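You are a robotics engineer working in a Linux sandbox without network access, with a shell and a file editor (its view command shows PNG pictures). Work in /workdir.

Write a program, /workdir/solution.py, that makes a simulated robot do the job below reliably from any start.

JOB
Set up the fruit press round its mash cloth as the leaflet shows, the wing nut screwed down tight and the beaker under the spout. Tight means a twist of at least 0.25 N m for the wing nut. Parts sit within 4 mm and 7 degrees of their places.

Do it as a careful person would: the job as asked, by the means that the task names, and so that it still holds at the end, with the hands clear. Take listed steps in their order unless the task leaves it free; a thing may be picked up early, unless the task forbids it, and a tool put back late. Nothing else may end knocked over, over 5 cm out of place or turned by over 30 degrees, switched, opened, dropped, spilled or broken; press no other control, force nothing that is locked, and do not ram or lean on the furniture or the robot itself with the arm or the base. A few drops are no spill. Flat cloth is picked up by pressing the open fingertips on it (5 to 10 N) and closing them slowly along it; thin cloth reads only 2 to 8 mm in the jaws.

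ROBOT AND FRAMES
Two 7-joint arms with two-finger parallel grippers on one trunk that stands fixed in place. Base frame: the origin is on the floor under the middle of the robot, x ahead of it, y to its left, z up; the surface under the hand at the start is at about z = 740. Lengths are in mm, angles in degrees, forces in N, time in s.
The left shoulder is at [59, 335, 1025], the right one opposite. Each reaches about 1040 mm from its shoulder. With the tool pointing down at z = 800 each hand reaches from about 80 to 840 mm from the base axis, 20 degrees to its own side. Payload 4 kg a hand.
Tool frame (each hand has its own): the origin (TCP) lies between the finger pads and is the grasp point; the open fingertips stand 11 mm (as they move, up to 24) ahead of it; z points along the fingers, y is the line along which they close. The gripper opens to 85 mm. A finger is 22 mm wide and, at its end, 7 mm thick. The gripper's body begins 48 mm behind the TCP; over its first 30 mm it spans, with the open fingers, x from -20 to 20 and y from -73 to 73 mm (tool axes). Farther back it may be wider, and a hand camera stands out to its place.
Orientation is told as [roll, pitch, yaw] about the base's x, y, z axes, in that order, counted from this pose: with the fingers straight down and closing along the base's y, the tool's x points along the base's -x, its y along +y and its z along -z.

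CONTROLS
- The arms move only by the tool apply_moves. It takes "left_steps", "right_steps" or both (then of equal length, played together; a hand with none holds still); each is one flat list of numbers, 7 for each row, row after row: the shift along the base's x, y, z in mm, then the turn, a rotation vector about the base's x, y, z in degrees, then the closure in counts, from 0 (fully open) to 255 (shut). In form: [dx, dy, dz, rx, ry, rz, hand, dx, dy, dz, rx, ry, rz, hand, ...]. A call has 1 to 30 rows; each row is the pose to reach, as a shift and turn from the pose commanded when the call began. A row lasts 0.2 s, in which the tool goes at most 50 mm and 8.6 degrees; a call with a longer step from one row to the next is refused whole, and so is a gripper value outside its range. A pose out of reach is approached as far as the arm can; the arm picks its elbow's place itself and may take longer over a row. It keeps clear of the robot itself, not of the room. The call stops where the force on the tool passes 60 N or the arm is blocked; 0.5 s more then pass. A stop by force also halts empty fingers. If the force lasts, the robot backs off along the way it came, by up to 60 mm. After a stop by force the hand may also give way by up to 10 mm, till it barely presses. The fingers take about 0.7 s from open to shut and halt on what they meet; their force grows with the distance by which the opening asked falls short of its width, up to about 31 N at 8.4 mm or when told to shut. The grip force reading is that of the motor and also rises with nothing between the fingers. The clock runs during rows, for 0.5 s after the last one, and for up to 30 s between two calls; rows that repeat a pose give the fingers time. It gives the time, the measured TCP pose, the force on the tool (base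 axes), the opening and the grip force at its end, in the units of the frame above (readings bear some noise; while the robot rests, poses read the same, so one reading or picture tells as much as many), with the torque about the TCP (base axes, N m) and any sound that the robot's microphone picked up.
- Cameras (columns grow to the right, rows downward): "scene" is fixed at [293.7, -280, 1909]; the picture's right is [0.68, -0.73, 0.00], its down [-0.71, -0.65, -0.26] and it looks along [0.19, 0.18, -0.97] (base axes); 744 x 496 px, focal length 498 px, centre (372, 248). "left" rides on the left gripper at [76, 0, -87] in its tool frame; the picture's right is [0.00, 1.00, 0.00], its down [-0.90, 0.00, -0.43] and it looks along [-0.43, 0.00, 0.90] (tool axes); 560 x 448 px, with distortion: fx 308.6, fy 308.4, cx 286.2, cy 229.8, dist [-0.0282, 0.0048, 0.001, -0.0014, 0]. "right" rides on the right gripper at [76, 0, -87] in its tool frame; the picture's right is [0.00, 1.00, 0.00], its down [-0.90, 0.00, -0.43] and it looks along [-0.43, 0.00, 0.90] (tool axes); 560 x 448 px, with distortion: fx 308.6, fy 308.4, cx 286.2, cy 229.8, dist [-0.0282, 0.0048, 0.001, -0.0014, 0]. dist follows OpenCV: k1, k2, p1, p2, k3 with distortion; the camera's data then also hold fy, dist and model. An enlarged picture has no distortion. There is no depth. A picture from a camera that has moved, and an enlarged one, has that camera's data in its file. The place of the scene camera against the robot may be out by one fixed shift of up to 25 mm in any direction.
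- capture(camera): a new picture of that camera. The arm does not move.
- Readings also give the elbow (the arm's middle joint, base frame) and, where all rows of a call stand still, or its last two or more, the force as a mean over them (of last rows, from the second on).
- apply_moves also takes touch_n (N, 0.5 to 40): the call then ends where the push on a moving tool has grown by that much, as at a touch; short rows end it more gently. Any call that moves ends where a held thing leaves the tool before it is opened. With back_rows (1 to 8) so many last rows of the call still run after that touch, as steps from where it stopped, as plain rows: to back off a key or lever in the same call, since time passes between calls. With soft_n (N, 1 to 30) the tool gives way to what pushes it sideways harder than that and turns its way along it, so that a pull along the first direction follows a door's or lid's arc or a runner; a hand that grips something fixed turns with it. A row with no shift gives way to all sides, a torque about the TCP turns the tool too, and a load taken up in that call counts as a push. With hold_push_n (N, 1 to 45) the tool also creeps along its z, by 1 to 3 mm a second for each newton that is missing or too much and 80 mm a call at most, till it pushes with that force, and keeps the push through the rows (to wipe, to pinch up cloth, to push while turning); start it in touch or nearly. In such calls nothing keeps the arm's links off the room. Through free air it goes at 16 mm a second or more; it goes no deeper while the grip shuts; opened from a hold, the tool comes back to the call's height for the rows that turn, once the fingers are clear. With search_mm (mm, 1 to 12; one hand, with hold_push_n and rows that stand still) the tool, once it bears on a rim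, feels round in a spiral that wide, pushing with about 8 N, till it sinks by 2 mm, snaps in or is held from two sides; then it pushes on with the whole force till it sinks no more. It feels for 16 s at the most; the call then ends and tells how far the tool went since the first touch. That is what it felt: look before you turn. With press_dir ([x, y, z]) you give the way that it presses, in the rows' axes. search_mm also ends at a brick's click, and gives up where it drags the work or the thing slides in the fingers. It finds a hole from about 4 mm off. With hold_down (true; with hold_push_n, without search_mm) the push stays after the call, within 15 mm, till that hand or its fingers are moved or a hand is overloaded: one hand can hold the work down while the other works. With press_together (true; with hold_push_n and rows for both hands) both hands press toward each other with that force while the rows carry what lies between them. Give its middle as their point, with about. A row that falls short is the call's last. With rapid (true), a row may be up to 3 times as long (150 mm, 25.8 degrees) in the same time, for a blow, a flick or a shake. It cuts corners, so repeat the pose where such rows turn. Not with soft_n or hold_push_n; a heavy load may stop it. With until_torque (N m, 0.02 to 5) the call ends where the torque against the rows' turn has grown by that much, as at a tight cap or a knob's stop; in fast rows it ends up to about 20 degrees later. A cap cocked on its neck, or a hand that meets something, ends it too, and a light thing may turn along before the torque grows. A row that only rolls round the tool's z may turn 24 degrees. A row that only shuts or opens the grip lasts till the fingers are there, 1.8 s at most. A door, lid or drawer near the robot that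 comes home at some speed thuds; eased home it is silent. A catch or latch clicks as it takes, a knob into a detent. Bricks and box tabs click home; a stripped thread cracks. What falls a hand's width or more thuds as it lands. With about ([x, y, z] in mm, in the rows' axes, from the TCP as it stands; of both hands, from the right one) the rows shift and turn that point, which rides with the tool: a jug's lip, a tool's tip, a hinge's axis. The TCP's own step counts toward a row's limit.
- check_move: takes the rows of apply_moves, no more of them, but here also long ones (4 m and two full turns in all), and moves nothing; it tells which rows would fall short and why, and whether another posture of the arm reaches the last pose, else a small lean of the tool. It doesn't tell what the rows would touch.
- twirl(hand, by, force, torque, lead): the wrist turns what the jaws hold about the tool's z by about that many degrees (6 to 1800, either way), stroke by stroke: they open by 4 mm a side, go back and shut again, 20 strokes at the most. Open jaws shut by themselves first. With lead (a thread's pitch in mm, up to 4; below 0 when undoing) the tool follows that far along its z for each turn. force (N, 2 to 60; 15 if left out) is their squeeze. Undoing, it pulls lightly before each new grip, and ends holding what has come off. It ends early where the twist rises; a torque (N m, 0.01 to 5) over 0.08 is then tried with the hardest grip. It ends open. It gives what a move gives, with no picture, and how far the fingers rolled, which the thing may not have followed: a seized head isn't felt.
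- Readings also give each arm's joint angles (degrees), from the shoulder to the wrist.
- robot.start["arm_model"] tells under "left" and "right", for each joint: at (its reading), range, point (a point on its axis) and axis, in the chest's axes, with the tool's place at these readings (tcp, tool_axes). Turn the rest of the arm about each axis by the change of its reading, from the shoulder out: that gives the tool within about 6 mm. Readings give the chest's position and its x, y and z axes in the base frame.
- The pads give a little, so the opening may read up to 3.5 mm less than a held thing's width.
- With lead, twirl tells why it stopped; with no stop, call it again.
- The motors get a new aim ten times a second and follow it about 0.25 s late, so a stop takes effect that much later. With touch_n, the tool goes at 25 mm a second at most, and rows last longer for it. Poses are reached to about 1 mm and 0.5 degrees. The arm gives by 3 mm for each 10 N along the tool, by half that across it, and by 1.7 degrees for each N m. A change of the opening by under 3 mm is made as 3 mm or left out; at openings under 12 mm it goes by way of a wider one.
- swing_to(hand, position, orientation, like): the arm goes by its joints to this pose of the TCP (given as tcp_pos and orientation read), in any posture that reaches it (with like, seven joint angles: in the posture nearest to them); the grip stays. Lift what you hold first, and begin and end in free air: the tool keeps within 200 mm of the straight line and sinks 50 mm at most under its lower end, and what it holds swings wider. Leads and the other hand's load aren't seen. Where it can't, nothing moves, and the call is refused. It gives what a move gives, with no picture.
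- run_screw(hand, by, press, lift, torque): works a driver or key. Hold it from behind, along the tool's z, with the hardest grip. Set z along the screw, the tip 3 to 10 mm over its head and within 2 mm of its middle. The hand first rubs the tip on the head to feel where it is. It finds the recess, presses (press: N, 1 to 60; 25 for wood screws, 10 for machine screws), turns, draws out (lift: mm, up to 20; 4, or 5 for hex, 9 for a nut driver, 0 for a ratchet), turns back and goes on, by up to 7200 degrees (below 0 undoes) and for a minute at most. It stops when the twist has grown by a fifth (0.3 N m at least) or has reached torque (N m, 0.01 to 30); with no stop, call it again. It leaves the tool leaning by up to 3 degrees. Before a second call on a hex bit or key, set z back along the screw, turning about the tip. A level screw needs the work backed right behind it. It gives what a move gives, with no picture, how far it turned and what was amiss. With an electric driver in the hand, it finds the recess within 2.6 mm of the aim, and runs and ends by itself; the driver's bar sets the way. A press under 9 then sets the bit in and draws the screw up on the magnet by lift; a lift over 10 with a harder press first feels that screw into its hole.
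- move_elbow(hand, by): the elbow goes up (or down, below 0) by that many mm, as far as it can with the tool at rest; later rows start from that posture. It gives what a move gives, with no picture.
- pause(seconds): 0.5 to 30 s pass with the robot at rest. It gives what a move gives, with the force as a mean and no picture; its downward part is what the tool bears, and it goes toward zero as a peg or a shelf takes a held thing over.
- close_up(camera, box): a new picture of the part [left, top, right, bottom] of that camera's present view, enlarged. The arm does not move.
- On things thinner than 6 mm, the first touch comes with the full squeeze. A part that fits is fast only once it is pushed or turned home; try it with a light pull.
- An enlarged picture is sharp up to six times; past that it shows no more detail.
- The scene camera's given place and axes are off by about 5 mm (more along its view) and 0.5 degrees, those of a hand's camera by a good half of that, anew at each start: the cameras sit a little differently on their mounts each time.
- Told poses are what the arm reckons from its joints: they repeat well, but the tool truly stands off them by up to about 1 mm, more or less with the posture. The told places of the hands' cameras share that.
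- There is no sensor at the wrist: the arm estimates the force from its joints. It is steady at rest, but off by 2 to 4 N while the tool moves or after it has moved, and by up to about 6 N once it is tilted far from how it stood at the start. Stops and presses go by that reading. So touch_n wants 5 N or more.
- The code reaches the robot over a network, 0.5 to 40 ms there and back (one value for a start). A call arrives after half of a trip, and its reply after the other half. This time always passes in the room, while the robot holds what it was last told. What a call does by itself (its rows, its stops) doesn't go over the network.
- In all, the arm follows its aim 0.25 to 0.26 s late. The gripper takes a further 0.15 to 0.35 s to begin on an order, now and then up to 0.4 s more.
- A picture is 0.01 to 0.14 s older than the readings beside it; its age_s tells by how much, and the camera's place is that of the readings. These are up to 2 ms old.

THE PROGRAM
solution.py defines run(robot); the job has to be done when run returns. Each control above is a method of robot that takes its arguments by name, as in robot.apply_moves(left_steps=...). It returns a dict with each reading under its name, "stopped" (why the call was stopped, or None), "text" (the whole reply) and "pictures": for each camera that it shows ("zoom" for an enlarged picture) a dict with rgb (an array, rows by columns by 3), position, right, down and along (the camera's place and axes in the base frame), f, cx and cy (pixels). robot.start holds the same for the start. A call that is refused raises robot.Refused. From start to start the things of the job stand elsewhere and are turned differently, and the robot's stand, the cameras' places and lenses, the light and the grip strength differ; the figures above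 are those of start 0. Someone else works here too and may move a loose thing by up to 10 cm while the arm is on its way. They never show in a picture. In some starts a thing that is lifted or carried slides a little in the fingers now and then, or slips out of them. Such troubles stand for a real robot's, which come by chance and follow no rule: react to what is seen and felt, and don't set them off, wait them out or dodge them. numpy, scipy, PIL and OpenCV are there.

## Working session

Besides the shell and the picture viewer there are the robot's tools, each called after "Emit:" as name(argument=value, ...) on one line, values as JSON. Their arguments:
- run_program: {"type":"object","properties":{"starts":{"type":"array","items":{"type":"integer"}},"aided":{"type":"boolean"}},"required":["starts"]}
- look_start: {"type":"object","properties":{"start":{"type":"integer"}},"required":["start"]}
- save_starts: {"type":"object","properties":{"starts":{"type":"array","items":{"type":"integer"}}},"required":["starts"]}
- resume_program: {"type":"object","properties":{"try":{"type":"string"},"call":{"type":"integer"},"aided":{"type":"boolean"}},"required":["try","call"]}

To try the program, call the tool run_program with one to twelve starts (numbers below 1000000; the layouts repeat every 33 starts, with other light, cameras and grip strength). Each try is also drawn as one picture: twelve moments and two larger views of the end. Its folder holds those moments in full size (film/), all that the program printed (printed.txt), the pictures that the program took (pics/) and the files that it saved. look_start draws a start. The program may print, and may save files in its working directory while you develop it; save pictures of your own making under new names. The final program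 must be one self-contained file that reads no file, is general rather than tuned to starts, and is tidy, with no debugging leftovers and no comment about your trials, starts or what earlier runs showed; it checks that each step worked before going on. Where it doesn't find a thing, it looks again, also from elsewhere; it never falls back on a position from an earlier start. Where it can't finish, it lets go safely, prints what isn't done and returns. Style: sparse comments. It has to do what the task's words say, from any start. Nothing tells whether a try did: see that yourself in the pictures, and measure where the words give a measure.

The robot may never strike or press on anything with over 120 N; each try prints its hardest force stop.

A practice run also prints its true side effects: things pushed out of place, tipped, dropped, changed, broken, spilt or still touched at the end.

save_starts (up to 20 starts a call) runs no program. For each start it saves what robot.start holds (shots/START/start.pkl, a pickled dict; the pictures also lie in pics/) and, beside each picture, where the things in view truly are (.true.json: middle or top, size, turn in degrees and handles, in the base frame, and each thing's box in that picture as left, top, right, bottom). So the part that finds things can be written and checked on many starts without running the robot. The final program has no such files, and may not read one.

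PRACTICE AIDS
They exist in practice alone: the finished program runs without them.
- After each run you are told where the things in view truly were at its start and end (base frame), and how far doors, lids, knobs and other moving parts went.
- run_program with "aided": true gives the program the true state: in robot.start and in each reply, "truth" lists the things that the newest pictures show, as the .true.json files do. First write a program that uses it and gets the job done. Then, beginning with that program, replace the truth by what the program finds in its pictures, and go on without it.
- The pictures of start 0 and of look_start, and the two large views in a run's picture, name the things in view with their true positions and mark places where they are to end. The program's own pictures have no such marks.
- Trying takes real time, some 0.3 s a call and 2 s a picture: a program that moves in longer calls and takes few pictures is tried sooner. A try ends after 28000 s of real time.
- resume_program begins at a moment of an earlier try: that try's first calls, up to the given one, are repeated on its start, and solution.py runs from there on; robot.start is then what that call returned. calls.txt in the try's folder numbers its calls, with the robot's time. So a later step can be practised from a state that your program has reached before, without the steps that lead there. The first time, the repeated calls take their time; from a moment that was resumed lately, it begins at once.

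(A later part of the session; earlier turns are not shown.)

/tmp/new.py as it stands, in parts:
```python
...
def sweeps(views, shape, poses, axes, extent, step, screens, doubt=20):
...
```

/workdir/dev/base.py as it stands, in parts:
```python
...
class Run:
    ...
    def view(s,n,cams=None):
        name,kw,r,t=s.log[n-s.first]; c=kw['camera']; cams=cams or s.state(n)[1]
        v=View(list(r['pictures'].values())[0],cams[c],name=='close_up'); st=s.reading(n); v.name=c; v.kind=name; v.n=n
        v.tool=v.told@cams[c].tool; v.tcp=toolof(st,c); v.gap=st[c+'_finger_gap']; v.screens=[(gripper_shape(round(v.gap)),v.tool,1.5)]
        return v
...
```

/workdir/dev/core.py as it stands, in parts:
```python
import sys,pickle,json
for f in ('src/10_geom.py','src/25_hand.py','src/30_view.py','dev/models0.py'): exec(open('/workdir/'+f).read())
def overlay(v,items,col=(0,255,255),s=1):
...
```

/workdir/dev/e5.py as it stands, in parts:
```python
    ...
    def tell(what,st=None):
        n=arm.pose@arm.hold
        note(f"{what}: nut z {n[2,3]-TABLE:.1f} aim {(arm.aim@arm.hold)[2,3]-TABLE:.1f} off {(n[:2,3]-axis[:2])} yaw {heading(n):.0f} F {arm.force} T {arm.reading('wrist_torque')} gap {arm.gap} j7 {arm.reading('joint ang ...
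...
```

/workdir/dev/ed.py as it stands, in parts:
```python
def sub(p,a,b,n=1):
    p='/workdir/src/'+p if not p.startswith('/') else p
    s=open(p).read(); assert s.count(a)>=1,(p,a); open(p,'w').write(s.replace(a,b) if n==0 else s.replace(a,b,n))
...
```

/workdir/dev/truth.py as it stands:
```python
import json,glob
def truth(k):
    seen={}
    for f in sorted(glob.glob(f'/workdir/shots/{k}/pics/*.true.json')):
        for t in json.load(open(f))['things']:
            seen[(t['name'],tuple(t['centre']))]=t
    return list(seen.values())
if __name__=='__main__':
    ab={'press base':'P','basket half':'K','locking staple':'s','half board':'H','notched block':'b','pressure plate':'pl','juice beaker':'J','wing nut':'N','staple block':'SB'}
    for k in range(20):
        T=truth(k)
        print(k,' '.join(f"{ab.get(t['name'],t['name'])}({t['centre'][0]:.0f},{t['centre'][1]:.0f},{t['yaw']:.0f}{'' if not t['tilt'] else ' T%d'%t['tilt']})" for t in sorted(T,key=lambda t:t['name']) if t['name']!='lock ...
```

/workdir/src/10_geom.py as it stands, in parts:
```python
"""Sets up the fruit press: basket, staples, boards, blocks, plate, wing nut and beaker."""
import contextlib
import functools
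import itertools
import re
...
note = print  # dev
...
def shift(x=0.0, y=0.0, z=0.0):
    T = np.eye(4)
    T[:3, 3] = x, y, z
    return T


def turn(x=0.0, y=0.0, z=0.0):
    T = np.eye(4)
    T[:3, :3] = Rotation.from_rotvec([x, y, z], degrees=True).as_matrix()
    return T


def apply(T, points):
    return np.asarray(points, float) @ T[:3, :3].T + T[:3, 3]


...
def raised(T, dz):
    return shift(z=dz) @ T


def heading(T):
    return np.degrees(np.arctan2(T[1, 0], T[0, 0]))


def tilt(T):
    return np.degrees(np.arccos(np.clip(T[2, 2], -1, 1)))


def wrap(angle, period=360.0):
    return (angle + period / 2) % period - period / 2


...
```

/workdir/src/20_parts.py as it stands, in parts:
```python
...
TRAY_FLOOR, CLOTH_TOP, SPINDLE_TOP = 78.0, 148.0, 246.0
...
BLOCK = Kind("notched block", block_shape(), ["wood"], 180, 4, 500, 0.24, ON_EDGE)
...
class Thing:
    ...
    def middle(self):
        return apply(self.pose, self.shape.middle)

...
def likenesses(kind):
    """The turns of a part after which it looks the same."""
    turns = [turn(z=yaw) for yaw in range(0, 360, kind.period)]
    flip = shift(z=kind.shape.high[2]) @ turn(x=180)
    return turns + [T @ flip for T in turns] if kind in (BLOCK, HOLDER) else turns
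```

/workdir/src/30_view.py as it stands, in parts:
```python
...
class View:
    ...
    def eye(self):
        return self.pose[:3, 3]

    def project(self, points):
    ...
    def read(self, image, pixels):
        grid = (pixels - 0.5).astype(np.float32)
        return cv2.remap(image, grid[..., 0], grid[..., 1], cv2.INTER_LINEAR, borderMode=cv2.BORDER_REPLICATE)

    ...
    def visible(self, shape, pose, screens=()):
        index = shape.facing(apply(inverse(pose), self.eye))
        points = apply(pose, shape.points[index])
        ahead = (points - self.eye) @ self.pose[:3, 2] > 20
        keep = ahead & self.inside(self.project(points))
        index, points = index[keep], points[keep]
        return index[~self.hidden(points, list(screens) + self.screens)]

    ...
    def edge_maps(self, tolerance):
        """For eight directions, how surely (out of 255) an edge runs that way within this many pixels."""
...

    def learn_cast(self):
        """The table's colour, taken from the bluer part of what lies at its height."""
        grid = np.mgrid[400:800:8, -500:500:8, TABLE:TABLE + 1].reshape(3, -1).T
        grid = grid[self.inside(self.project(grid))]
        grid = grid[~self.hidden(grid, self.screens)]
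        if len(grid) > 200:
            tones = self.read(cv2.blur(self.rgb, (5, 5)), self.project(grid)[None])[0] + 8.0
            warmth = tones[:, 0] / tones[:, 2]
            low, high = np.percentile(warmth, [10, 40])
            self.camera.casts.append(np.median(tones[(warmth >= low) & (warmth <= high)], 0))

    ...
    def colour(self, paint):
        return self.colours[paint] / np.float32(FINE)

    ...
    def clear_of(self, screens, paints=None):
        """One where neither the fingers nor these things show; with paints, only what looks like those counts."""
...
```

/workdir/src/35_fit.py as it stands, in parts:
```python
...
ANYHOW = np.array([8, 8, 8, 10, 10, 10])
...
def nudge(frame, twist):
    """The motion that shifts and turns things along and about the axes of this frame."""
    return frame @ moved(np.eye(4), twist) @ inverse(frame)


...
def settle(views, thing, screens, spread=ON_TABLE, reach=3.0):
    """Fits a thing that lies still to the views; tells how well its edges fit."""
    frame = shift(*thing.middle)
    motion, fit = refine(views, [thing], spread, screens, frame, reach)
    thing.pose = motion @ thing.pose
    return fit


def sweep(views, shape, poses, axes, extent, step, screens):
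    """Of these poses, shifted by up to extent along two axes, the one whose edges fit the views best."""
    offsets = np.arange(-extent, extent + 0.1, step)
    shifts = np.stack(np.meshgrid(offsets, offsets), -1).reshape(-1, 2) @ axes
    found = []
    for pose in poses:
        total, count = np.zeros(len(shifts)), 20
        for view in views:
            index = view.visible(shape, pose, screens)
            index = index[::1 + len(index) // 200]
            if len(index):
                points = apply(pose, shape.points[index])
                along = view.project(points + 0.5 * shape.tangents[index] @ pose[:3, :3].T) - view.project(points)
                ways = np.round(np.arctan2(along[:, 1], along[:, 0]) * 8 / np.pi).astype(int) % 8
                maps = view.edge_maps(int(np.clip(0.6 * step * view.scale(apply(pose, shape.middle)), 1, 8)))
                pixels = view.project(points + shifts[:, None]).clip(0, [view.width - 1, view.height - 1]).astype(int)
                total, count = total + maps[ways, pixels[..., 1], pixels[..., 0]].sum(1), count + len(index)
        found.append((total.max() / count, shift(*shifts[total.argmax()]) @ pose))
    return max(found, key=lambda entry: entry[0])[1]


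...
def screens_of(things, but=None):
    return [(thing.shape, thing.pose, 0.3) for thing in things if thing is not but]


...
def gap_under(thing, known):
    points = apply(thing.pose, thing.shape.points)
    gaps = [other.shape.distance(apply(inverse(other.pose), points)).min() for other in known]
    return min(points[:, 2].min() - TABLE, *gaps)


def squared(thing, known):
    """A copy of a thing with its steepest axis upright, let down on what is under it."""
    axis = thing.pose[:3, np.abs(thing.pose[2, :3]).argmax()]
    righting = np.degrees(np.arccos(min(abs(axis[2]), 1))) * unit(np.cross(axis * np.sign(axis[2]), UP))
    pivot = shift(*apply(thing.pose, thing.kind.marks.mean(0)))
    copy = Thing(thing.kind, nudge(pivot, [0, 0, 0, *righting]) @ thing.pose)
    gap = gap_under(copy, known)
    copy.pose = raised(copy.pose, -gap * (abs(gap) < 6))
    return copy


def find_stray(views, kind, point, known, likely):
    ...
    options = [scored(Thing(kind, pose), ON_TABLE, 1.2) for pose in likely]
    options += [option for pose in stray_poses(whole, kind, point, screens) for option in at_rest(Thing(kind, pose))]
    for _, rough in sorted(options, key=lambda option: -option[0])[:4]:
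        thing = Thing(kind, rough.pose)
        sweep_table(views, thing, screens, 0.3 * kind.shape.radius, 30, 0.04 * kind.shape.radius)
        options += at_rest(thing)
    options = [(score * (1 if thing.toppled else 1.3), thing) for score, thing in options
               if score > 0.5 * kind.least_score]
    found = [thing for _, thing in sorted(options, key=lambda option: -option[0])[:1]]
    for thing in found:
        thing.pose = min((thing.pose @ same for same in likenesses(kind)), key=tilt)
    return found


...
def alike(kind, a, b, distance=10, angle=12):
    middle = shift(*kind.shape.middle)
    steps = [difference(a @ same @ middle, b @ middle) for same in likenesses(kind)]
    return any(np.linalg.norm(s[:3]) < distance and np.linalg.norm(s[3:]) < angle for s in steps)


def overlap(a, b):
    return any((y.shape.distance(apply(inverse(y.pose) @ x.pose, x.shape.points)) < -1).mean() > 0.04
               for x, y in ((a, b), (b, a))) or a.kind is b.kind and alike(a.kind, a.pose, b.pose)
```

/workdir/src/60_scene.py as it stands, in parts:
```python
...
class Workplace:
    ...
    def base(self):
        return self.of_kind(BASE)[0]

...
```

```bash
cd /workdir; cp /tmp/new.py dev/proto_wood.py; for f in dev/e3.py dev/e11.py dev/e12.py dev/e10.py dev/e9.py dev/res.py dev/rec.py dev/mk.sh dev/base.py dev/t_slips.py; do echo "#### $f"; cat $f; done; ls runs | tail -30
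```

```text
#### dev/e3.py
def exp(robot):
    job=Job(robot)
    if 'STATE' not in globals(): job.survey()
    job.work(); job.finish()
run=recorded(exp)
#### dev/e11.py
def exp(robot):
    job=Job(robot); first=job.next_places()[0]; adv=job.advance
    step=[s for s in STEPS if first in s][0]
    job.advance=lambda: bool(job.open_places(step)) and adv()
    job.work(); job.finish()
run=recorded(exp)
#### dev/e12.py
def run(robot):
    import pickle,time
    rig=Rig(robot); arm=rig.arms[1]; rng=np.random.default_rng(1)
    print(arm.glide(shift(100,-150,150)@arm.aim,20)); home=tool_pose((430,-100,1050),200,0)
    print(arm.play(arm.paced([arm.course,to_course(-1,home)],40))); arm.lift_elbow(); print(rig.readings['text'])
    c0=arm.course; out=[]; t0=time.time()
    while len(out)<900 and time.time()-t0<900:
        a=rng.uniform(0,2*np.pi); l=rng.uniform(0,70)
        c=np.r_[rng.uniform(300,800),rng.uniform(-600,400),rng.choice([rng.uniform(750,800),rng.uniform(750,1180)]),rng.uniform(20,340),l*np.cos(a),l*np.sin(a)]
        P=from_course(-1,np.linspace(c0,c,21)[1:])
        if strain(-1,P,True).max()>1 or strain(-1,P[-1])>1: continue
        w=P[-1][:3,3]-HAND_LENGTH*P[-1][:3,2]
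        if w[0]>260 and rng.uniform()>0.12: continue
        try: t=robot.check_move(**arm.rows(P))['text']
        except robot.Refused as e: t='refused '+str(e)
        out.append((P,t))
    pickle.dump(out,open('probe.pkl','wb')); print(len(out),time.time()-t0)
#### dev/e10.py
MOST_TRIES=90; MOST_SECONDS=4500; MOST_IN_A_ROW=4
P_DROP,P_MOVE,P_PRESS=0.3,0.4,0.1
class Dropper(Job):
    fates={}
    def fate(self,places):
        key=(places[0].name,len(places))
        if key not in self.fates:
            rng=self.dice; u=rng.uniform(); w=0.5 if places[0].kind is BLOCK else 1.4 if len(STEPS[[p[0].name for p in STEPS].index(key[0])])==1 else 1
            self.fates[key]='drop' if u<w*P_DROP else 'move' if u<w*(P_DROP+P_MOVE) else 'press' if u<w*(P_DROP+P_MOVE+P_PRESS) else None
        return key
    def fake(self,group,lo=25,hi=100):
        for _ in range(200):
            a=self.dice.uniform(0,7); S=shift(*(self.dice.uniform(lo,hi)*np.array([np.cos(a),np.sin(a)])))
            if all(o.shape.distance(apply(inverse(o.pose)@S@t.pose,t.shape.points)).min()>8 for t in group for o in self.things if o not in group) and 380<(S@group[0].pose)[0,3]<770:
                for t in group: t.pose=S@t.pose
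                note(f"TEST MOVE {group[0].kind.name} by {S[:2,3]} from {(inverse(S)@group[0].pose)[:2,3]}"); return
    def choose(self,places):
        self.key=key=self.fate(places); f=self.fates[key]
        if f=='press': self.fates[key]=None; self.fake(self.assembly)
        move=super().choose(places)
        if f=='move':
            self.fates[key]=None; t=move.thing
            if not t.place: self.fake(self.of_kind(HOLDER)+[s for s in self.of_kind(STAPLE) if not s.place] if t.kind is STAPLE else [t])
            move=super().choose(places)
        return move
    def drop(self,arm):
        self.fates[self.key]=None
        arm.set_gap(min(arm.grip.width+(12 if arm.load.kind is BASKET else 7),OPEN)); arm.set_gap(0)
        note(f"TEST DROP {arm.load.kind.name} at {(arm.pose@arm.hold)[:3,3]}")
        raise Setback('test drop')
    def lift(self,arm,spot):
        if self.fates[self.key]=='drop' and True:
            arm.glide(raised(arm.aim,self.dice.uniform(15,70)),5); self.drop(arm)
        super().lift(arm,spot)
    def put(self,arm,spot):
        if self.fates[self.key]=='drop':
            index=self.goal_cost(arm,spot)[1]
            pose=shift(*spot.way_in[0])@spot.poses[index]@inverse(arm.hold)
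            route=plan_route(arm.side,arm.course,to_course(arm.side,pose),hand_balls(arm.gap,arm.load.shape,arm.hold),[t for t in self.things if t is not arm.load],None,self.rng)
            rows=arm.paced(route,32)
            way=np.cumsum([np.linalg.norm(difference(a,b)[:3]) for a,b in zip([arm.aim]+rows,rows)])
            off=[not self.on_press(Thing(arm.load.kind,r@arm.hold)) for r in rows]
            n=max(1,min(np.searchsorted(way,self.dice.uniform(5,200)),off.index(False)-2 if False in off else 99))
            arm.play(rows[:n]); self.drop(arm)
        return super().put(arm,spot)
def exp(robot):
    job=Dropper(robot); job.dice=np.random.default_rng(int(abs(job.rig.arms[0].pose[0,3]*1000))+SALT)
    if 'STATE' not in globals(): job.survey()
    job.work(); job.finish()
SALT=2
run=recorded(exp)
#### dev/e9.py
MOST_TRIES=90; MOST_SECONDS=4500; MOST_IN_A_ROW=4
P_DROP,P_MOVE,P_PRESS=0.36,0.22,0.12
class Dropper(Job):
    fates={}
    def fate(self,places):
        key=(places[0].name,len(places))
        if key not in self.fates:
            rng=self.dice; u=rng.uniform(); w=0.5 if places[0].kind is BLOCK else 1.4 if len(STEPS[[p[0].name for p in STEPS].index(key[0])])==1 else 1
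            self.fates[key]='drop' if u<w*P_DROP else 'move' if u<w*(P_DROP+P_MOVE) else 'press' if u<w*(P_DROP+P_MOVE+P_PRESS) else None
        return key
    def fake(self,group,lo=25,hi=100):
        for _ in range(200):
            a=self.dice.uniform(0,7); S=shift(*(self.dice.uniform(lo,hi)*np.array([np.cos(a),np.sin(a)])))
            if all(o.shape.distance(apply(inverse(o.pose)@S@t.pose,t.shape.points)).min()>8 for t in group for o in self.things if o not in group) and 380<(S@group[0].pose)[0,3]<770:
                for t in group: t.pose=S@t.pose
                note(f"TEST MOVE {group[0].kind.name} by {S[:2,3]} from {(inverse(S)@group[0].pose)[:2,3]}"); return
    def choose(self,places):
        self.key=key=self.fate(places); f=self.fates[key]
        if f=='press': self.fates[key]=None; self.fake(self.assembly)
        move=super().choose(places)
        if f=='move':
            self.fates[key]=None; t=move.thing
            if not t.place: self.fake(self.of_kind(HOLDER)+[s for s in self.of_kind(STAPLE) if not s.place] if t.kind is STAPLE else [t])
            move=super().choose(places)
        return move
    def drop(self,arm):
        self.fates[self.key]=None
        arm.set_gap(min(arm.grip.width+(12 if arm.load.kind is BASKET else 7),OPEN)); arm.set_gap(0)
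        note(f"TEST DROP {arm.load.kind.name} at {(arm.pose@arm.hold)[:3,3]}")
        raise Setback('test drop')
    def lift(self,arm,spot):
        if self.fates[self.key]=='drop' and self.dice.uniform()<0.35:
            arm.glide(raised(arm.aim,self.dice.uniform(20,45)),5); self.drop(arm)
        super().lift(arm,spot)
    def put(self,arm,spot):
        if self.fates[self.key]=='drop':
            index=self.goal_cost(arm,spot)[1]
            pose=shift(*spot.way_in[0])@spot.poses[index]@inverse(arm.hold)
            route=plan_route(arm.side,arm.course,to_course(arm.side,pose),hand_balls(arm.gap,arm.load.shape,arm.hold),[t for t in self.things if t is not arm.load],None,self.rng)
            rows=arm.paced(route,32)
            way=np.cumsum([np.linalg.norm(difference(a,b)[:3]) for a,b in zip([arm.aim]+rows,rows)])
            off=[not self.on_press(Thing(arm.load.kind,r@arm.hold)) for r in rows]
            n=max(1,min(np.searchsorted(way,self.dice.uniform(5,200)),off.index(False)-2 if False in off else 99))
            arm.play(rows[:n]); self.drop(arm)
        return super().put(arm,spot)
def exp(robot):
    job=Dropper(robot); job.dice=np.random.default_rng(int(abs(job.rig.arms[0].pose[0,3]*1000))+SALT)
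    if 'STATE' not in globals(): job.survey()
    job.work(); job.finish()
SALT=1
run=recorded(exp)
#### dev/res.py
# usage: res.py RUNDIR CALL exp.py -> solution.py that resumes from that mark
import sys,pickle,base64,zlib,subprocess
exec(open('/workdir/dev/base.py').read())
run_,call,exp=sys.argv[1],int(sys.argv[2]),sys.argv[3]
m=pickle.load(open(run_+'/marks.pkl','rb'))
st=pickle.loads(m[call][1])
st['table']=outline_of([Thing(KINDS[n],T) for n,T,p in pickle.loads(m[min(m)][1])['things']])
subprocess.run(['/workdir/dev/mk.sh',exp])
open('/workdir/solution.py','a').write(f"\nFIRST_CALL={call}\nSTATE={base64.b64encode(zlib.compress(pickle.dumps(st)))!r}\n")
print(m[call][0])
#### dev/rec.py
import pickle, time, traceback, os, base64, zlib, sys
class Recorder:
    def __init__(s, robot):
        s._r=robot; s.start=robot.start; s.Refused=robot.Refused; s.t0=time.time(); s.n=0; s.put(('start',{},robot.start,0))
    def __getattr__(s, name):
        def f(**kw):
            s.n+=1
            try: r=getattr(s._r,name)(**kw)
            except s.Refused as e:
                s.put((name,kw,('refused',str(e)),time.time()-s.t0)); raise
            s.put((name,kw,r,time.time()-s.t0)); return r
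        return f
    def put(s,e):
        name,kw,r,t=e
        if isinstance(r,dict) and r.get('pictures'):
            r=dict(r); P=r['pictures']={k:dict(v) for k,v in r['pictures'].items()}
            for k,v in P.items():
                f=f'p_{s.n}_{k}.png'; cv2.imwrite(f,np.asarray(v['rgb'])); v['rgb']=f
        with open('log.pkl','ab') as f: pickle.dump((name,kw,r,t),f)
KINDS={k.name:k for k in (BASE,LEAFLET,BASKET,HOLDER,BOARD,BLOCK,PLATE,BEAKER,NUT,STAPLE,UNSEEN)}
PLACES=[p for st in STEPS for p in st]
DEV={'job':None,'marks':{},'rec':None}
def state_of(job):
    T=job.things
    arms={a.name:dict(closure=a.closure,aim=a.aim,hold=a.hold,parked=a.parked,load=T.index(a.load) if a.load in T else None,
        grip=a.grip and (a.grip.pose,a.grip.width,a.grip.cost),camera=dict(a.camera.__dict__)) for a in job.rig.arms}
    return pickle.dumps(dict(things=[(t.kind.name,t.pose,PLACES.index(t.place) if t.place else None) for t in T],arms=arms,table=job.table,readings={k:v for k,v in job.rig.readings.items() if k!='pictures'}))
def restore(job,blob):
    st=pickle.loads(blob); job.things=[]
    for n,T,p in st['things']:
        t=Thing(KINDS[n],T); t.place=None if p is None else PLACES[p]; job.things.append(t)
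    job.rig.readings=st['readings']; job.table=st['table']
    for a in job.rig.arms:
        d=dict(st['arms'][a.name]); a.camera.__dict__.update(d.pop('camera')); l=d.pop('load'); g=d.pop('grip')
        a.__dict__.update(d); a.load=None if l is None else job.things[l]; a.grip=g and Grip(*g)
def _note(*a):
    with open('notes.txt','a') as f: print(f"[{DEV['rec'].n}]",*a,file=f)
def _mark(name):
    if DEV['job'] is not None:
        DEV['marks'][DEV['rec'].n]=(name,state_of(DEV['job'])); _note('MARK',name); pickle.dump(DEV['marks'],open('marks.pkl','wb'))
def _sketch(views,things,name):
    for j,v in enumerate(views):
        s=1.5; im=cv2.resize(v.rgb,None,fx=s,fy=s,interpolation=cv2.INTER_CUBIC)
        for k,t in enumerate(things):
            idx=v.visible(t.shape,t.pose,screens_of(things,t))
            for q in v.project(apply(t.pose,t.shape.points[idx]))*s-0.5:
                cv2.circle(im,(int(q[0]*16),int(q[1]*16)),12,(255,255,0) if k==len(things)-1 else (0,255,255),-1,cv2.LINE_AA,4)
        cv2.imwrite(f"sk_{DEV['rec'].n:03d}_{name}{j}.jpg",im[...,::-1],[1,88])
def recorded(fn):
    def run(robot):
        global note,mark,sketch
        r=DEV['rec']=Recorder(robot); r.n=globals().get('FIRST_CALL',0); note,mark,sketch=_note,_mark,_sketch
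        init=Workplace.__init__
        def spy(self,robot):
            if 'STATE' in globals(): robot.start=dict(pickle.loads(zlib.decompress(base64.b64decode(STATE)))['readings'])
            init(self,robot); DEV['job']=self
            if 'STATE' in globals(): restore(self,zlib.decompress(base64.b64decode(STATE)))
        Workplace.__init__=spy
        try: fn(r)
        except Exception: traceback.print_exc(file=sys.stdout); _note(traceback.format_exc())
        finally:
    return run
#### dev/mk.sh
#!/bin/bash
# usage: mk.sh experiment.py  -> solution.py
cd /workdir; cat src/*.py dev/rec.py "$@" > solution.py
#### dev/base.py
import sys,pickle,json,glob,time
for f in sorted(glob.glob('/workdir/src/*.py')): exec(compile(open(f).read(),f,'exec'))
np.set_printoptions(suppress=True,linewidth=200,precision=2)
sys.path.insert(0,'/workdir/dev')
from truth import truth
NAMES={'press base':('base',(0,27.5)),'basket half':('basket',(-32.5,0)),'half board':('board',(-27.5,0)),'notched block':('block',(0,0)),'pressure plate':('plate',(0,0)),'juice beaker':('beaker',(0,0)),'wing nut':('nut',(0,0)),'staple block':('holder',(0,0)),'locking staple':('staple',(0,0))}
def tpose(t):
    n,o=NAMES[t['name']]
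    return n,shift(*t['centre'][:2],t['foot_top_z'][0]+(22 if n=='staple' else 0))@turn(z=t['yaw'])@shift(*o)
def tposes(k): return [tpose(t) for t in truth(k) if t['name'] in NAMES]
def save(ims,out,cols=2):
    ims=[np.dstack([i]*3) if i.ndim==2 else i for i in ims]
    w=max(i.shape[1] for i in ims);h=max(i.shape[0] for i in ims)
    rows=(len(ims)+cols-1)//cols
    W=np.zeros((h*rows,w*cols,3),np.uint8)
    for j,i in enumerate(ims): W[(j//cols)*h:(j//cols)*h+i.shape[0],(j%cols)*w:(j%cols)*w+i.shape[1]]=i
    cv2.imwrite(out,W[...,::-1])
def overlay(v,items,col=(0,255,255),s=1,im=None):
    if im is None: im=cv2.resize(v.rgb,None,fx=s,fy=s,interpolation=cv2.INTER_CUBIC)
    for sh,T in items:
        idx=v.visible(sh,T)
        for q in v.project(apply(T,sh.points[idx]))*s-0.5:
            cv2.circle(im,(int(q[0]*16),int(q[1]*16)),10,col,-1,cv2.LINE_AA,4)
    return im
def toolof(st,c):
    T=shift(*st[c+'_tcp_pos']); T[:3,:3]=Rotation.from_euler('xyz',st[c+'_orientation'],degrees=True).as_matrix()@DOWNWARD; return T
def start_views(k):
    st=pickle.load(open(f'/workdir/shots/{k}/start.pkl','rb')); V=[]
    for c in ('left','right'):
        v=View(st['pictures'][c],Camera()); v.tool=toolof(st,c); v.screens=[(gripper_shape(85),v.tool,3.)]; v.learn_cast(); V.append(v)
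    return V

KK=dict(base=BASE,basket=BASKET,board=BOARD,block=BLOCK,plate=PLATE,beaker=BEAKER,nut=NUT,holder=HOLDER,staple=STAPLE)

def load_log(d):
    out=[]
    with open(d+'/log.pkl','rb') as f:
        while f.peek(1): out.append(pickle.load(f))
    out=out[0] if isinstance(out[0],list) else out
    for name,kw,r,t in out:
        for v in (r.get('pictures') or {}).values() if isinstance(r,dict) else ():
            if isinstance(v['rgb'],str): v['rgb']=Lazy(d+'/'+v['rgb'])
    return out
class Lazy:
    def __init__(s,f): s.f=f
    def __array__(s,*a,**k): return cv2.imread(s.f)
def load_views(run,cams=None):
    L=load_log(run); V=[]; st=L[0][2]; cams=cams or {c:Camera() for c in('left','right','scene')}
    for n,kw,r,t in L[1:]:
        if isinstance(r,tuple): continue
        if 'clock' in r: st=r
        if n in('capture','close_up'):
            c=kw['camera']; v=View(list(r['pictures'].values())[0],cams[c]); v.kind=n; v.name=c
            if c!='scene':
                v.tool=toolof(st,c); v.gap=st[c+'_finger_gap']; v.screens=[(gripper_shape(round(v.gap)),v.tool,3.)]
            V.append(v)
    return V

KINDS={k.name:k for k in (BASE,LEAFLET,BASKET,HOLDER,BOARD,BLOCK,PLATE,BEAKER,NUT,STAPLE,UNSEEN)}
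PLACES=[p for st in STEPS for p in st]
def rundir(r): return sorted(glob.glob(f"/workdir/runs/{r}") or glob.glob(f"/workdir/runs/{r}*"))[0]
class Run:
    def __init__(s,r):
        s.dir=rundir(r); s.log=load_log(s.dir); s.marks=pickle.load(open(s.dir+'/marks.pkl','rb'))
        src=open(s.dir+'/solution.py').read(); s.first=int(src.split('FIRST_CALL=')[1].split()[0]) if '\nFIRST_CALL=' in src else 0
    def state(s,n):
        m=max([k for k in s.marks if k<=n] or [min(s.marks)]); st=pickle.loads(s.marks[m][1]); things=[]
        for name,T,p in st['things']:
            t=Thing(KINDS[name],T); t.place=None if p is None else PLACES[p]; things.append(t)
        cams={}
        for a,d in st['arms'].items():
            cams[a]=Camera(); cams[a].__dict__.update(d['camera'])
        return things,cams,st['arms']
    def reading(s,n):
        for name,kw,r,t in s.log[:n-s.first+1][::-1]:
            if not isinstance(r,tuple) and 'left_tcp_pos' in r: return r
    def view(s,n,cams=None):
        name,kw,r,t=s.log[n-s.first]; c=kw['camera']; cams=cams or s.state(n)[1]
        v=View(list(r['pictures'].values())[0],cams[c],name=='close_up'); st=s.reading(n); v.name=c; v.kind=name; v.n=n
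        v.tool=v.told@cams[c].tool; v.tcp=toolof(st,c); v.gap=st[c+'_finger_gap']; v.screens=[(gripper_shape(round(v.gap)),v.tool,1.5)]
        return v
    def pics(s): return [i+s.first for i,l in enumerate(s.log) if l[0] in('capture','close_up')]
def draw(v,things,s=2,box=None):
    im=cv2.resize(v.rgb,None,fx=s,fy=s,interpolation=cv2.INTER_CUBIC)
    for k,t in enumerate(things):
        idx=v.visible(t.shape,t.pose,screens_of(things,t))
        for q in v.project(apply(t.pose,t.shape.points[idx]))*s-0.5:
            cv2.circle(im,(int(q[0]*16),int(q[1]*16)),14,(255,255,0) if k==len(things)-1 else (0,255,255),-1,cv2.LINE_AA,4)
    if box is not None: im=im[int(box[1]*s):int(box[3]*s),int(box[0]*s):int(box[2]*s)]
    return im
#### dev/t_slips.py
exec(open('/workdir/dev/base.py').read())
import os
for d in sorted(glob.glob('/workdir/runs/0[234]*')):
    if not os.path.exists(d+'/marks.pkl') or not os.path.exists(d+'/notes.txt'): continue
    N=open(d+'/notes.txt').read().splitlines(); last=''
    for l in N:
        if '===' in l: last=l
        if 'SETBACK' in l and ('left the tool' in l or 'did not come up' in l or 'slipped' in l or 'not in the fingers' in l):
            n=int(l[1:l.index(']')])
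            try:
                R=Run(os.path.basename(d)); things,_,_=R.state(n); st=R.reading(n); arm='left' if ' left ' in last else 'right'
                base=[t for t in things if t.kind is BASE][0]; p=apply(inverse(base.pose),st[arm+'_tcp_pos'])
                found=next((x for x in N if 'FOUND' in x and int(x[1:x.index(']')])>n),'')
                print(os.path.basename(d),n,last.split('===')[1][:24],'|',l.split('SETBACK')[1][:46],'| r %.0f z %.0f'%(np.hypot(*p[:2]),p[2]),found[:70])
            except Exception as e: print(d,n,'?',repr(e)[:50])
039_start25
039_start26
039_start27
039_start28
039_start29
039_start30
039_start31
039_start32
040_start26
041_start26
043_start43
043_start45
043_start46
043_start47
043_start48
043_start50
043_start51
043_start52
043_start57
043_start59
043_start60
043_start61
044_start100
044_start101
044_start102
044_start103
044_start104
044_start105
044_start113
044_start116
```

```bash
cd /workdir; cat src/50_rig* src/75_nut*; grep -n "def resting" -A8 src/10_geom.py
```

```text
# ---------------------------------------------------------------- the robot's controls

TURNS_COUNT = np.array([1, 1, 1, 3, 3, 3])  # a degree weighs as much as 3 mm


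class Setback(Exception):
    """Something did not go as meant; the step is begun afresh."""


class Misfit(Setback):
    """A part has been tried in its place in vain."""


class Arm:
    """One arm with its gripper and camera."""

    def __init__(self, rig, name):
        self.rig, self.name, self.side = rig, name, SIDES[name]
        self.camera = Camera()
        self.closure = 0
        self.aim = self.pose
        self.load = self.hold = self.grip = self.view = None
        self.parked = False

    def reading(self, what):
        return self.rig.readings[f"{self.name}_{what}"]

    @property
    def pose(self):
        pose = shift(*self.reading("tcp_pos"))
        pose[:3, :3] = Rotation.from_euler("xyz", self.reading("orientation"), degrees=True).as_matrix() @ DOWNWARD
        return pose

    @property
    def gap(self):
        return self.reading("finger_gap")

    @property
    def holding(self):
        return self.load is not None and self.gap > self.grip.width - 3.5

    force = property(lambda self: np.array(self.reading("force")))  # dev

    @property
    def course(self):
        return to_course(self.side, self.pose, self.reading("joint angles")[6])

    def rows(self, poses):
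        rows, last = [], np.zeros(3)
        for pose in poses:
            step = difference(self.aim, pose)
            other = step[3:] - 360 * unit(step[3:])
            last = min(step[3:], other, key=lambda r: np.linalg.norm(r - last))
            rows += [*step[:3], *last, self.closure]
        return {f"{self.name}_steps": [round(float(v), 3) for v in rows]}

    def play(self, poses, **options):
        """Runs through the poses, one a row; tells why it ended early, or None."""
        for first in range(0, len(poses), 30):
            chunk = poses[first:first + 30]
            reply = self.rig.call("apply_moves", **self.rows(chunk), **options)
            trouble = reply["stopped"] or ("out of reach" if "out of reach" in reply["text"] else None)
            self.aim = self.halted_on([self.aim] + list(chunk), trouble) if trouble else chunk[-1]
            if trouble and "left the tool" in trouble and self.load is None:
                return self.play(self.still_ahead(poses[first:]), **options)
            if trouble:
                return trouble
        return None

    def still_ahead(self, poses):
        return poses[int(np.argmin([np.linalg.norm(difference(self.aim, pose) * TURNS_COUNT) for pose in poses])):]

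    def feel(self, poses, force):
        """Like play, but ends at a touch; as the force reading may jump in free air, a touch has to come twice."""
        last = np.full(3, np.inf)
        while True:
            trouble = self.play(poses, touch_n=force)
            if not trouble or "as much as was asked" not in trouble or np.linalg.norm(self.pose[:3, 3] - last) < 3:
                return trouble
            last, poses = self.pose[:3, 3], self.still_ahead(poses)

    def take_bearing(self):
        """In free air the tool is on average where it was sent, so the readings correct the reckoned aim."""
        lag = difference(self.aim, self.pose)
        self.aim = moved(self.aim, lag * (0.3 if (np.abs(lag) < [1.6, 1.6, 1.6, 1, 1, 1]).all() else 0.8))

    @property
    def wound_up(self):
        _, lift, twist = self.reading("joint angles")[:3]
        return abs(twist) > 105 or abs(twist) > 50 and lift < 3

    def lift_elbow(self):
        """The routes are planned for an elbow that is up."""
        sag = posture(self.side, self.pose)[4][2] - self.reading("elbow")[2]
        if sag > 25 and not self.wound_up:
            self.rig.call("move_elbow", hand=self.name, by=float(sag))
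            note("elbow", round(sag), self.reading("joint angles"), difference(self.aim, self.pose), self.rig.readings["clock"])  # dev

    def ease_joints(self):
        """Frees an arm that has run into the ends of its joints."""
        last_joint = self.reading("joint angles")[6]
        if abs(last_joint) > 168:
            self.glide(self.aim @ turn(z=-25 * self.side * np.sign(last_joint)), 10)
        self.rig.call("move_elbow", hand=self.name, by=150.0)

    def unwind(self):
        """Swings into the plain posture for the present pose."""
        _, roll, bend, spin, _ = posture(self.side, self.pose)
        like = [-self.side * bearing(self.side, self.pose[:3, 3]), 25, 0, 85, roll, bend, spin]
        self.rig.call("swing_to", hand=self.name, position=self.reading("tcp_pos"),
                      orientation=self.reading("orientation"), like=[float(angle) for angle in like])
        note("unwind", self.reading("joint angles"), difference(self.aim, self.pose), self.rig.readings["clock"])  # dev
        self.aim = self.pose

    def halted_on(self, poses, trouble):
        """After a stop the commanded pose lies on the line of the row in which it came."""
        row = re.search(r"row (\d+)", trouble)
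        if row and 0 < int(row[1]) < len(poses):
            weights = TURNS_COUNT ** 2
            for k in range(int(row[1]), 0, -1):
                line = difference(poses[k - 1], poses[k])
                if line @ line > 0.01:
                    share = (difference(poses[k - 1], self.pose) * weights) @ line / ((line * weights) @ line)
                    aim = moved(poses[k - 1], share * line)
                    return aim if np.abs(difference(aim, self.pose)).max() < 3 else self.pose
        return self.pose

    def paced(self, courses, speed):
        """Rows through these courses that start and end gently."""
        poses = []
        for a, b in zip(courses, courses[1:]):
            fine = from_course(self.side, np.linspace(a, b, 9))
            steps = np.array([difference(p, q) for p, q in zip(fine, fine[1:])])
            count = 8 * max(np.linalg.norm(steps[:, :3], axis=1).max() / speed,
                            np.linalg.norm(steps[:, 3:], axis=1).max() / min(8.0, speed / 3))
            pace = np.minimum(np.arange(1, np.ceil(count) + 3), np.arange(np.ceil(count) + 2, 0, -1)).clip(0, 3)
            while pace.sum() < 3 * count:
                pace = np.insert(pace, len(pace) // 2, min(3, pace.max() + 1))
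            share = np.cumsum(pace) / pace.sum()
            poses += list(from_course(self.side, a + share[:, None] * (b - a)))
        return poses

    def glide(self, goal, speed, touch=None):
        """A short straight move; speed in mm a row."""
        step = difference(self.aim, goal)
        count = int(np.ceil(max(np.linalg.norm(step[:3]) / speed, np.linalg.norm(step[3:]) / 6, 1)))
        poses = [moved(self.aim, step * (i + 1) / count) for i in range(count)] + [goal]
        return self.feel(poses, touch) if touch else self.play(poses)

    def ask_gap(self, gap):
        """The opening that goes with the next rows."""
        self.closure = int(np.clip(round((OPEN - gap) / 0.334), 0, 255))

    def set_gap(self, gap):
        self.ask_gap(gap)
        return self.play([self.aim] * 2)

    def look(self, at=None, radius=0.0):
        """A picture of the hand's camera; enlarged round a ball if one is given."""
        if at is None:
            picture = self.rig.robot.capture(camera=self.name)["pictures"][self.name]
        else:
            whole = self.view
            size = np.clip(2 * radius * whole.scale(at), 120, whole.height) * np.array([1.25, 1])
            corner = np.clip(whole.project(at) - size / 2, 0, [whole.width, whole.height] - size)
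            box = [int(v) for v in np.r_[corner, corner + size]]
            picture = self.rig.robot.close_up(camera=self.name, box=box)["pictures"]["zoom"]
        view = View(picture, self.camera, at is not None)
        self.camera.tool_offsets.append(inverse(view.told) @ self.pose)
        view.tool = view.told @ self.camera.tool
        view.screens.append((gripper_shape(round(self.gap)), view.tool, 1.5))
        if at is None:
            self.view = view
        return view


class Rig:
    def __init__(self, robot):
        self.robot = robot
        self.readings = robot.start
        self.arms = [Arm(self, name) for name in SIDES]

    def call(self, control, **arguments):
        try:
            self.readings = getattr(self.robot, control)(**arguments)
        except self.robot.Refused as refusal:
            raise Setback(f"{control} was refused: {refusal}") from refusal
        return self.readings


# ---------------------------------------------------------------- screwing the nut down

SPANNER_GAP = 48.0
LAST_ROLL = 105.0
TIGHT = 0.7  # N m, with room for the error of the reading
ON_SPINDLE = np.array([0.4, 0.4, 5.0, 0.3, 0.3, 8.0])


class Spanner:
    """The half-open fingers astride the nut's hub: rolled about the tool's axis, they push on both wings."""

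    def __init__(self, side, axis, lean):
        self.side, self.lean = side, lean
        self.lift = 40 + 0.6 * lean
        self.level = tool_pose(axis + (NUT_SEAT + 12) * UP, bearing(side, axis) + 180, lean)
        self.level = self.level @ shift(z=6 - fingertip(SPANNER_GAP))
        worst = strain(side, np.array([self.pose(0), self.pose(0, True)])).max()
        self.cost = (lean / 20) ** 2 + 2 * worst ** 2 + 10 * max(worst - 0.9, 0)

    def pose(self, roll, lifted=False):
        return raised(self.level @ turn(z=roll), self.lift * lifted)

    def rolls(self, start, end, step, lifted=False):
        return [self.pose(roll, lifted) for roll in np.linspace(start, end, int(abs(end - start) / step) + 2)]

    def meets_wings(self, nut):
        """The roll, early in the wrist's range, at which the fingers come to the wings."""
        return wrap(heading(self.level) - heading(nut.pose) + 57 + 10, 180) - 10


class Fitter(Handler):
    def locate_nut(self, arm, nut):
        """Fits the nut's turn and height on the spindle to a fresh view; tells the height."""
        views = [arm.look()]
        self.check_assembly(views, nut)
        screens, foot = screens_of(self.things, nut), self.base.pose
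        poses = [foot @ shift(z=NUT_SEAT + z) @ turn(z=yaw) for z in (0, 4, 8, 12) for yaw in range(0, 180, 5)]
        nut.pose = sweep(views, nut.shape, poses, np.eye(3)[:2], 0, 1.5, screens)
        fit = settle(views, nut, screens, ON_SPINDLE, 2.0)
        sketch(views, self.assembly + [nut], "nut")  # dev
        note(f"  nut at {(inverse(foot) @ nut.pose)[:3, 3]} yaw {heading(nut.pose):.0f} e{fit:.2f}")  # dev
        if fit < 0.3:
            raise Setback("the wing nut is not on the spindle")
        return nut.pose[2, 3] - TABLE

    def choose_spanner(self):
        return min((Spanner(side, self.base.pose[:3, 3], lean) for side in self.arms for lean in range(0, 29, 2)),
                   key=lambda spanner: spanner.cost + 0.2 * self.arms[spanner.side].parked)

    def stroke(self, arm, spanner, start, stride, twists):
        """One stroke from above the nut and back; tells whether the nut is tight, and the roll reached."""
        if arm.glide(spanner.pose(start), 5, touch=8):
            arm.glide(spanner.pose(start, True), 8)
            raise Setback("the fingers landed on the wing nut")
        roll, wary, twist = start, 0, 0.0
        while roll < LAST_ROLL - 3 and twist < TIGHT:
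            goal = roll + 5 if wary else min(roll + stride, LAST_ROLL)
            rolls = spanner.rolls(roll, goal, 8 + stride / 18)
            stopped = arm.play(rolls[-1:]) if wary else arm.play(rolls, until_torque=0.5)
            if stopped and "torque grew" not in stopped:
                raise Setback(f"the hand was stopped at the wing nut: {stopped}")
            roll = (roll + goal) / 2 + heading(inverse(spanner.pose((roll + goal) / 2)) @ arm.aim)
            twists.append(arm.reading("wrist_torque")[2])
            twist = twists[-1] - np.median(twists)
            wary = 6 if stopped or twist > 0.3 else max(wary - 1, 0)
            if wary:  # dev
                note(f"   roll {roll:.0f} {(stopped or '')[:18]} twist {twist:.2f} F {arm.force} gap {arm.gap} lag {difference(arm.aim, arm.pose)}")  # dev
        note(f"  stroke {start:.0f}..{roll:.0f} {np.array(twists[-9:])} {self.rig.readings['clock']}")  # dev
        tight = twist >= TIGHT
        back = spanner.rolls(roll, roll - (45 if tight else 25), 7)
        if arm.play(back + [raised(back[-1], spanner.lift * share) for share in (0.2, 0.6, 1, 1)]):
            raise Setback("the hand was caught at the wing nut")
        return tight, roll

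    def screw_down(self, nut):
        """Turns the nut until it is tight, or no longer comes down; tells whether it is tight."""
        spanner = self.choose_spanner()
        arm = self.arms[spanner.side]
        self.focus = arm, nut.pose[:3, 3]
        note(f"=== screw {arm.name} lean {spanner.lean} cost {spanner.cost:.2f}")  # dev
        arm.ask_gap(SPANNER_GAP)
        self.travel(arm, spanner.pose(spanner.meets_wings(nut) - 35, True))
        height, twists = self.locate_nut(arm, nut), [0.0]
        spanner = Spanner(arm.side, self.base.pose[:3, 3], spanner.lean)
        start = spanner.meets_wings(nut) - 35
        arm.glide(spanner.pose(start, True), 8)
        for count in range(24):
            near_seat = height - count % 4 < NUT_SEAT + 3.5
            tight, roll = self.stroke(arm, spanner, start, 24 if near_seat else 220, twists)
            if tight or count % 4 == 3:
                before, height = height, self.locate_nut(arm, nut)
                if tight or height > before - 1.5:
                    return tight and height < NUT_SEAT + 4
            start = roll - 215
            if arm.play(spanner.rolls(roll - 25, start, 22, True)):
                raise Setback("the hand was stopped over the wing nut")
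        return False
136:    def resting(self, pose):
137-        """The pose, turned like this one, in which the shape stands over the origin and touches z = 0."""
138-        return shift(*-apply(pose, self.middle)[:2], -apply(pose, self.corners)[:, 2].min()) @ pose
139-
140-    def hides(self, points, eye, margin=0.0):
141-        """Whether the solids, grown by margin, lie between these points and the eye (own frame)."""
142-        depth = points @ self.planes[:, :3].T + self.planes[:, 3] - margin
143-        rate = (eye - points) @ self.planes[:, :3].T
144-        t = -depth / np.where(np.abs(rate) < 1e-9, 1e-9, rate)
```

```bash
cd /workdir; cat dev/ed.py; head -30 src/10_geom.py; cat > /tmp/ed1.py <<'EOF'
exec(open('/workdir/dev/ed.py').read())
sub('35_fit.py','''def sweep(views, shape, poses, axes, extent, step, screens):
    """Of these poses, shifted by up to extent along two axes, the one whose edges fit the views best."""
''','''def sweeps(views, shape, poses, axes, extent, step, screens, doubt=20):
    """For each pose, the best fit of its edges when it is shifted by up to extent along two axes, and that pose."""
''')
sub('35_fit.py','''    found = []
    for pose in poses:
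        total, count = np.zeros(len(shifts)), 20
''','''    for pose in poses:
        total, count = np.zeros(len(shifts)), doubt
''')
sub('35_fit.py','''        found.append((total.max() / count, shift(*shifts[total.argmax()]) @ pose))
    return max(found, key=lambda entry: entry[0])[1]
''','''        yield total.max() / count / 255, shift(*shifts[total.argmax()]) @ pose


def sweep(views, shape, poses, axes, extent, step, screens):
    return max(sweeps(views, shape, poses, axes, extent, step, screens), key=lambda entry: entry[0])[1]
''')
sub('30_view.py','''    def learn_cast(self):
''','''    def besides(self, things):
        """A copy whose edge maps keep only those edges of wood that none of these things accounts for."""
        maps = self.edge_maps(0).copy()
        for thing in things:
            shape, index = thing.shape, self.visible(thing.shape, thing.pose, screens_of(things, thing))
            halves = shape.tangents[index] * shape.lengths[index, None] / 2
            ends = self.project(apply(thing.pose, shape.points[index, None] + halves[:, None] * [[-1], [1]]))
            ways = np.arctan2(*(ends[:, 1] - ends[:, 0]).T[::-1]) * 8 / np.pi
            for way, image in enumerate(maps):
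                cv2.polylines(image, list(ends[np.abs(wrap(ways - way, 8)) < 1.6].astype(np.int32)), False, 0, 4)
        wood, red = (cv2.dilate(self.colour(paint), np.ones((5, 5), np.uint8)) for paint in ("wood", "red"))
        other = copy.copy(self)
        other.edge_cache = {0: maps * (wood * (1 - red) * self.clear_of([]) > 0.5)}
        return other

    def learn_cast(self):
''')
sub('10_geom.py','import contextlib\n','import contextlib\nimport copy\n')
sub('35_fit.py','''    copy = Thing(thing.kind, nudge(pivot, [0, 0, 0, *righting]) @ thing.pose)
    gap = gap_under(copy, known)
    copy.pose = raised(copy.pose, -gap * (abs(gap) < 6))
    return copy
''','''    square = Thing(thing.kind, nudge(pivot, [0, 0, 0, *righting]) @ thing.pose)
    gap = gap_under(square, known)
    square.pose = raised(square.pose, -gap * (abs(gap) < 6))
    return square
''')
sub('35_fit.py','''    found = [thing for _, thing in sorted(options, key=lambda option: -option[0])[:1]]
    for thing in found:
        thing.pose = min((thing.pose @ same for same in likenesses(kind)), key=tilt)
    return found
''','''    return best_of(options)


def best_of(options):
    """A list with the thing of the highest score, if there is any, its pose given as upright as may be."""
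    found = [thing for _, thing in sorted(options, key=lambda option: -option[0])[:1]]
    for thing in found:
        thing.pose = min((thing.pose @ same for same in likenesses(thing.kind)), key=tilt)
    return found


def find_on_wood(views, kind, base, known):
    """A list with the wooden thing that lies on the base's board or on the stack, where only its edges tell."""
    screens, bare, axes = screens_of(known), [view.besides(known) for view in views], base.pose[:3, :2].T
    feet = [(x, y, 14) for x in range(-100, 101, 40) for y in range(-140, 101, 40) if np.hypot(x, y) > 75]
    feet += itertools.product((-20, 20), (-20, 20), CLOTH_TOP + np.array([0, 12, 23, 37]))
    rests = [kind.shape.resting(T) for T in [np.eye(4)] + [kind.bed] * (kind is BLOCK)]
    poses = [base.pose @ shift(*foot) @ turn(z=yaw) @ rest
             for foot in feet for rest in rests for yaw in range(0, kind.period, 12)]
    tried, options = [], []
    for _, pose in sorted(sweeps(bare, kind.shape, poses, axes, 20, 4, screens, 200), key=lambda entry: -entry[0])[:80]:
        thing = Thing(kind, pose)
        if len(tried) < 12 and not any(alike(kind, pose, other, 12, 20) for other in tried):
            tried.append(pose)
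            settle(views, thing, screens, ANYHOW, 4)
            edges = settle(views, thing, screens, ANYHOW, 2)
            own = next(sweeps(bare, kind.shape, [thing.pose], axes, 0, 1, screens, 200))[0]
            resting = -4 < gap_under(thing, known) < 4 and not any(overlap(thing, other) for other in known)
            note(f"  on wood {kind.name} {thing.middle.round()} {heading(thing.pose):.0f} t{tilt(thing.pose):.0f} e{edges:.2f} u{own:.2f} {resting}")  # dev
            if resting and edges > 0.5 and own > 0.35:
                options.append((edges * own, thing))
    return best_of(options)
''')
EOF
python /tmp/ed1.py; grep -n "copy" src/*.py | grep -v "\.copy()" 
```

```text
def sub(p,a,b,n=1):
    p='/workdir/src/'+p if not p.startswith('/') else p
    s=open(p).read(); assert s.count(a)>=1,(p,a); open(p,'w').write(s.replace(a,b) if n==0 else s.replace(a,b,n))
def between(p,a,b,new):
    p='/workdir/src/'+p; s=open(p).read(); i=s.index(a); j=s.index(b,i) if b else len(s); open(p,'w').write(s[:i]+new+s[j:])
"""Sets up the fruit press: basket, staples, boards, blocks, plate, wing nut and beaker."""
import contextlib
import functools
import itertools
import re

import cv2
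import numpy as np
from numpy.linalg import inv as inverse
from scipy.ndimage import map_coordinates
from scipy.sparse.csgraph import dijkstra
from scipy.spatial import ConvexHull, cKDTree
from scipy.spatial.transform import Rotation

TABLE = 740.0
FAR = 72.0
FINE = 128  # lengths and tones that fill large arrays are kept as whole multiples of 1 / FINE
UP = np.array([0.0, 0.0, 1.0])
DOWNWARD = np.diag([-1.0, 1.0, -1.0])
np.set_printoptions(suppress=True, linewidth=200, precision=2)  # dev
note = print  # dev
sketch = mark = lambda *a, **k: None  # dev


# ---------------------------------------------------------------- poses (4 x 4, mm and degrees)

def unit(v):
    v = np.asarray(v, float)
    return v / np.maximum(np.linalg.norm(v, axis=-1, keepdims=True), 1e-12)

src/10_geom.py:3:import copy
src/30_view.py:131:        """A copy whose edge maps keep only those edges of wood that none of these things accounts for."""
src/30_view.py:141:        other = copy.copy(self)
src/35_fit.py:315:    """A copy of a thing with its steepest axis upright, let down on what is under it."""
```

```bash
cd /workdir; nproc; free -g; cat > dev/t_wood0.py <<'EOF'
exec(open('/workdir/dev/base.py').read())
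import os
for d in sorted(glob.glob('/workdir/runs/0[234]*')):
    if not os.path.exists(d+'/marks.pkl') or not os.path.exists(d+'/log.pkl'): continue
    marks=pickle.load(open(d+'/marks.pkl','rb'))
    for m,(name,blob) in marks.items():
        if name!='recover': continue
        st=pickle.loads(blob); n=sum(p is not None for _,_,p in st['things'])
        if 4<=n<=10: print(os.path.basename(d),m,n)
EOF
python dev/t_wood0.py | tee /tmp/cases.txt | wc -l; cat /tmp/cases.txt | column -c 200
```

```text
2
               total        used        free      shared  buff/cache   available
Mem:               3           0           3           0           0           3
Swap:              0           0           0
62bash: column: command not found
```

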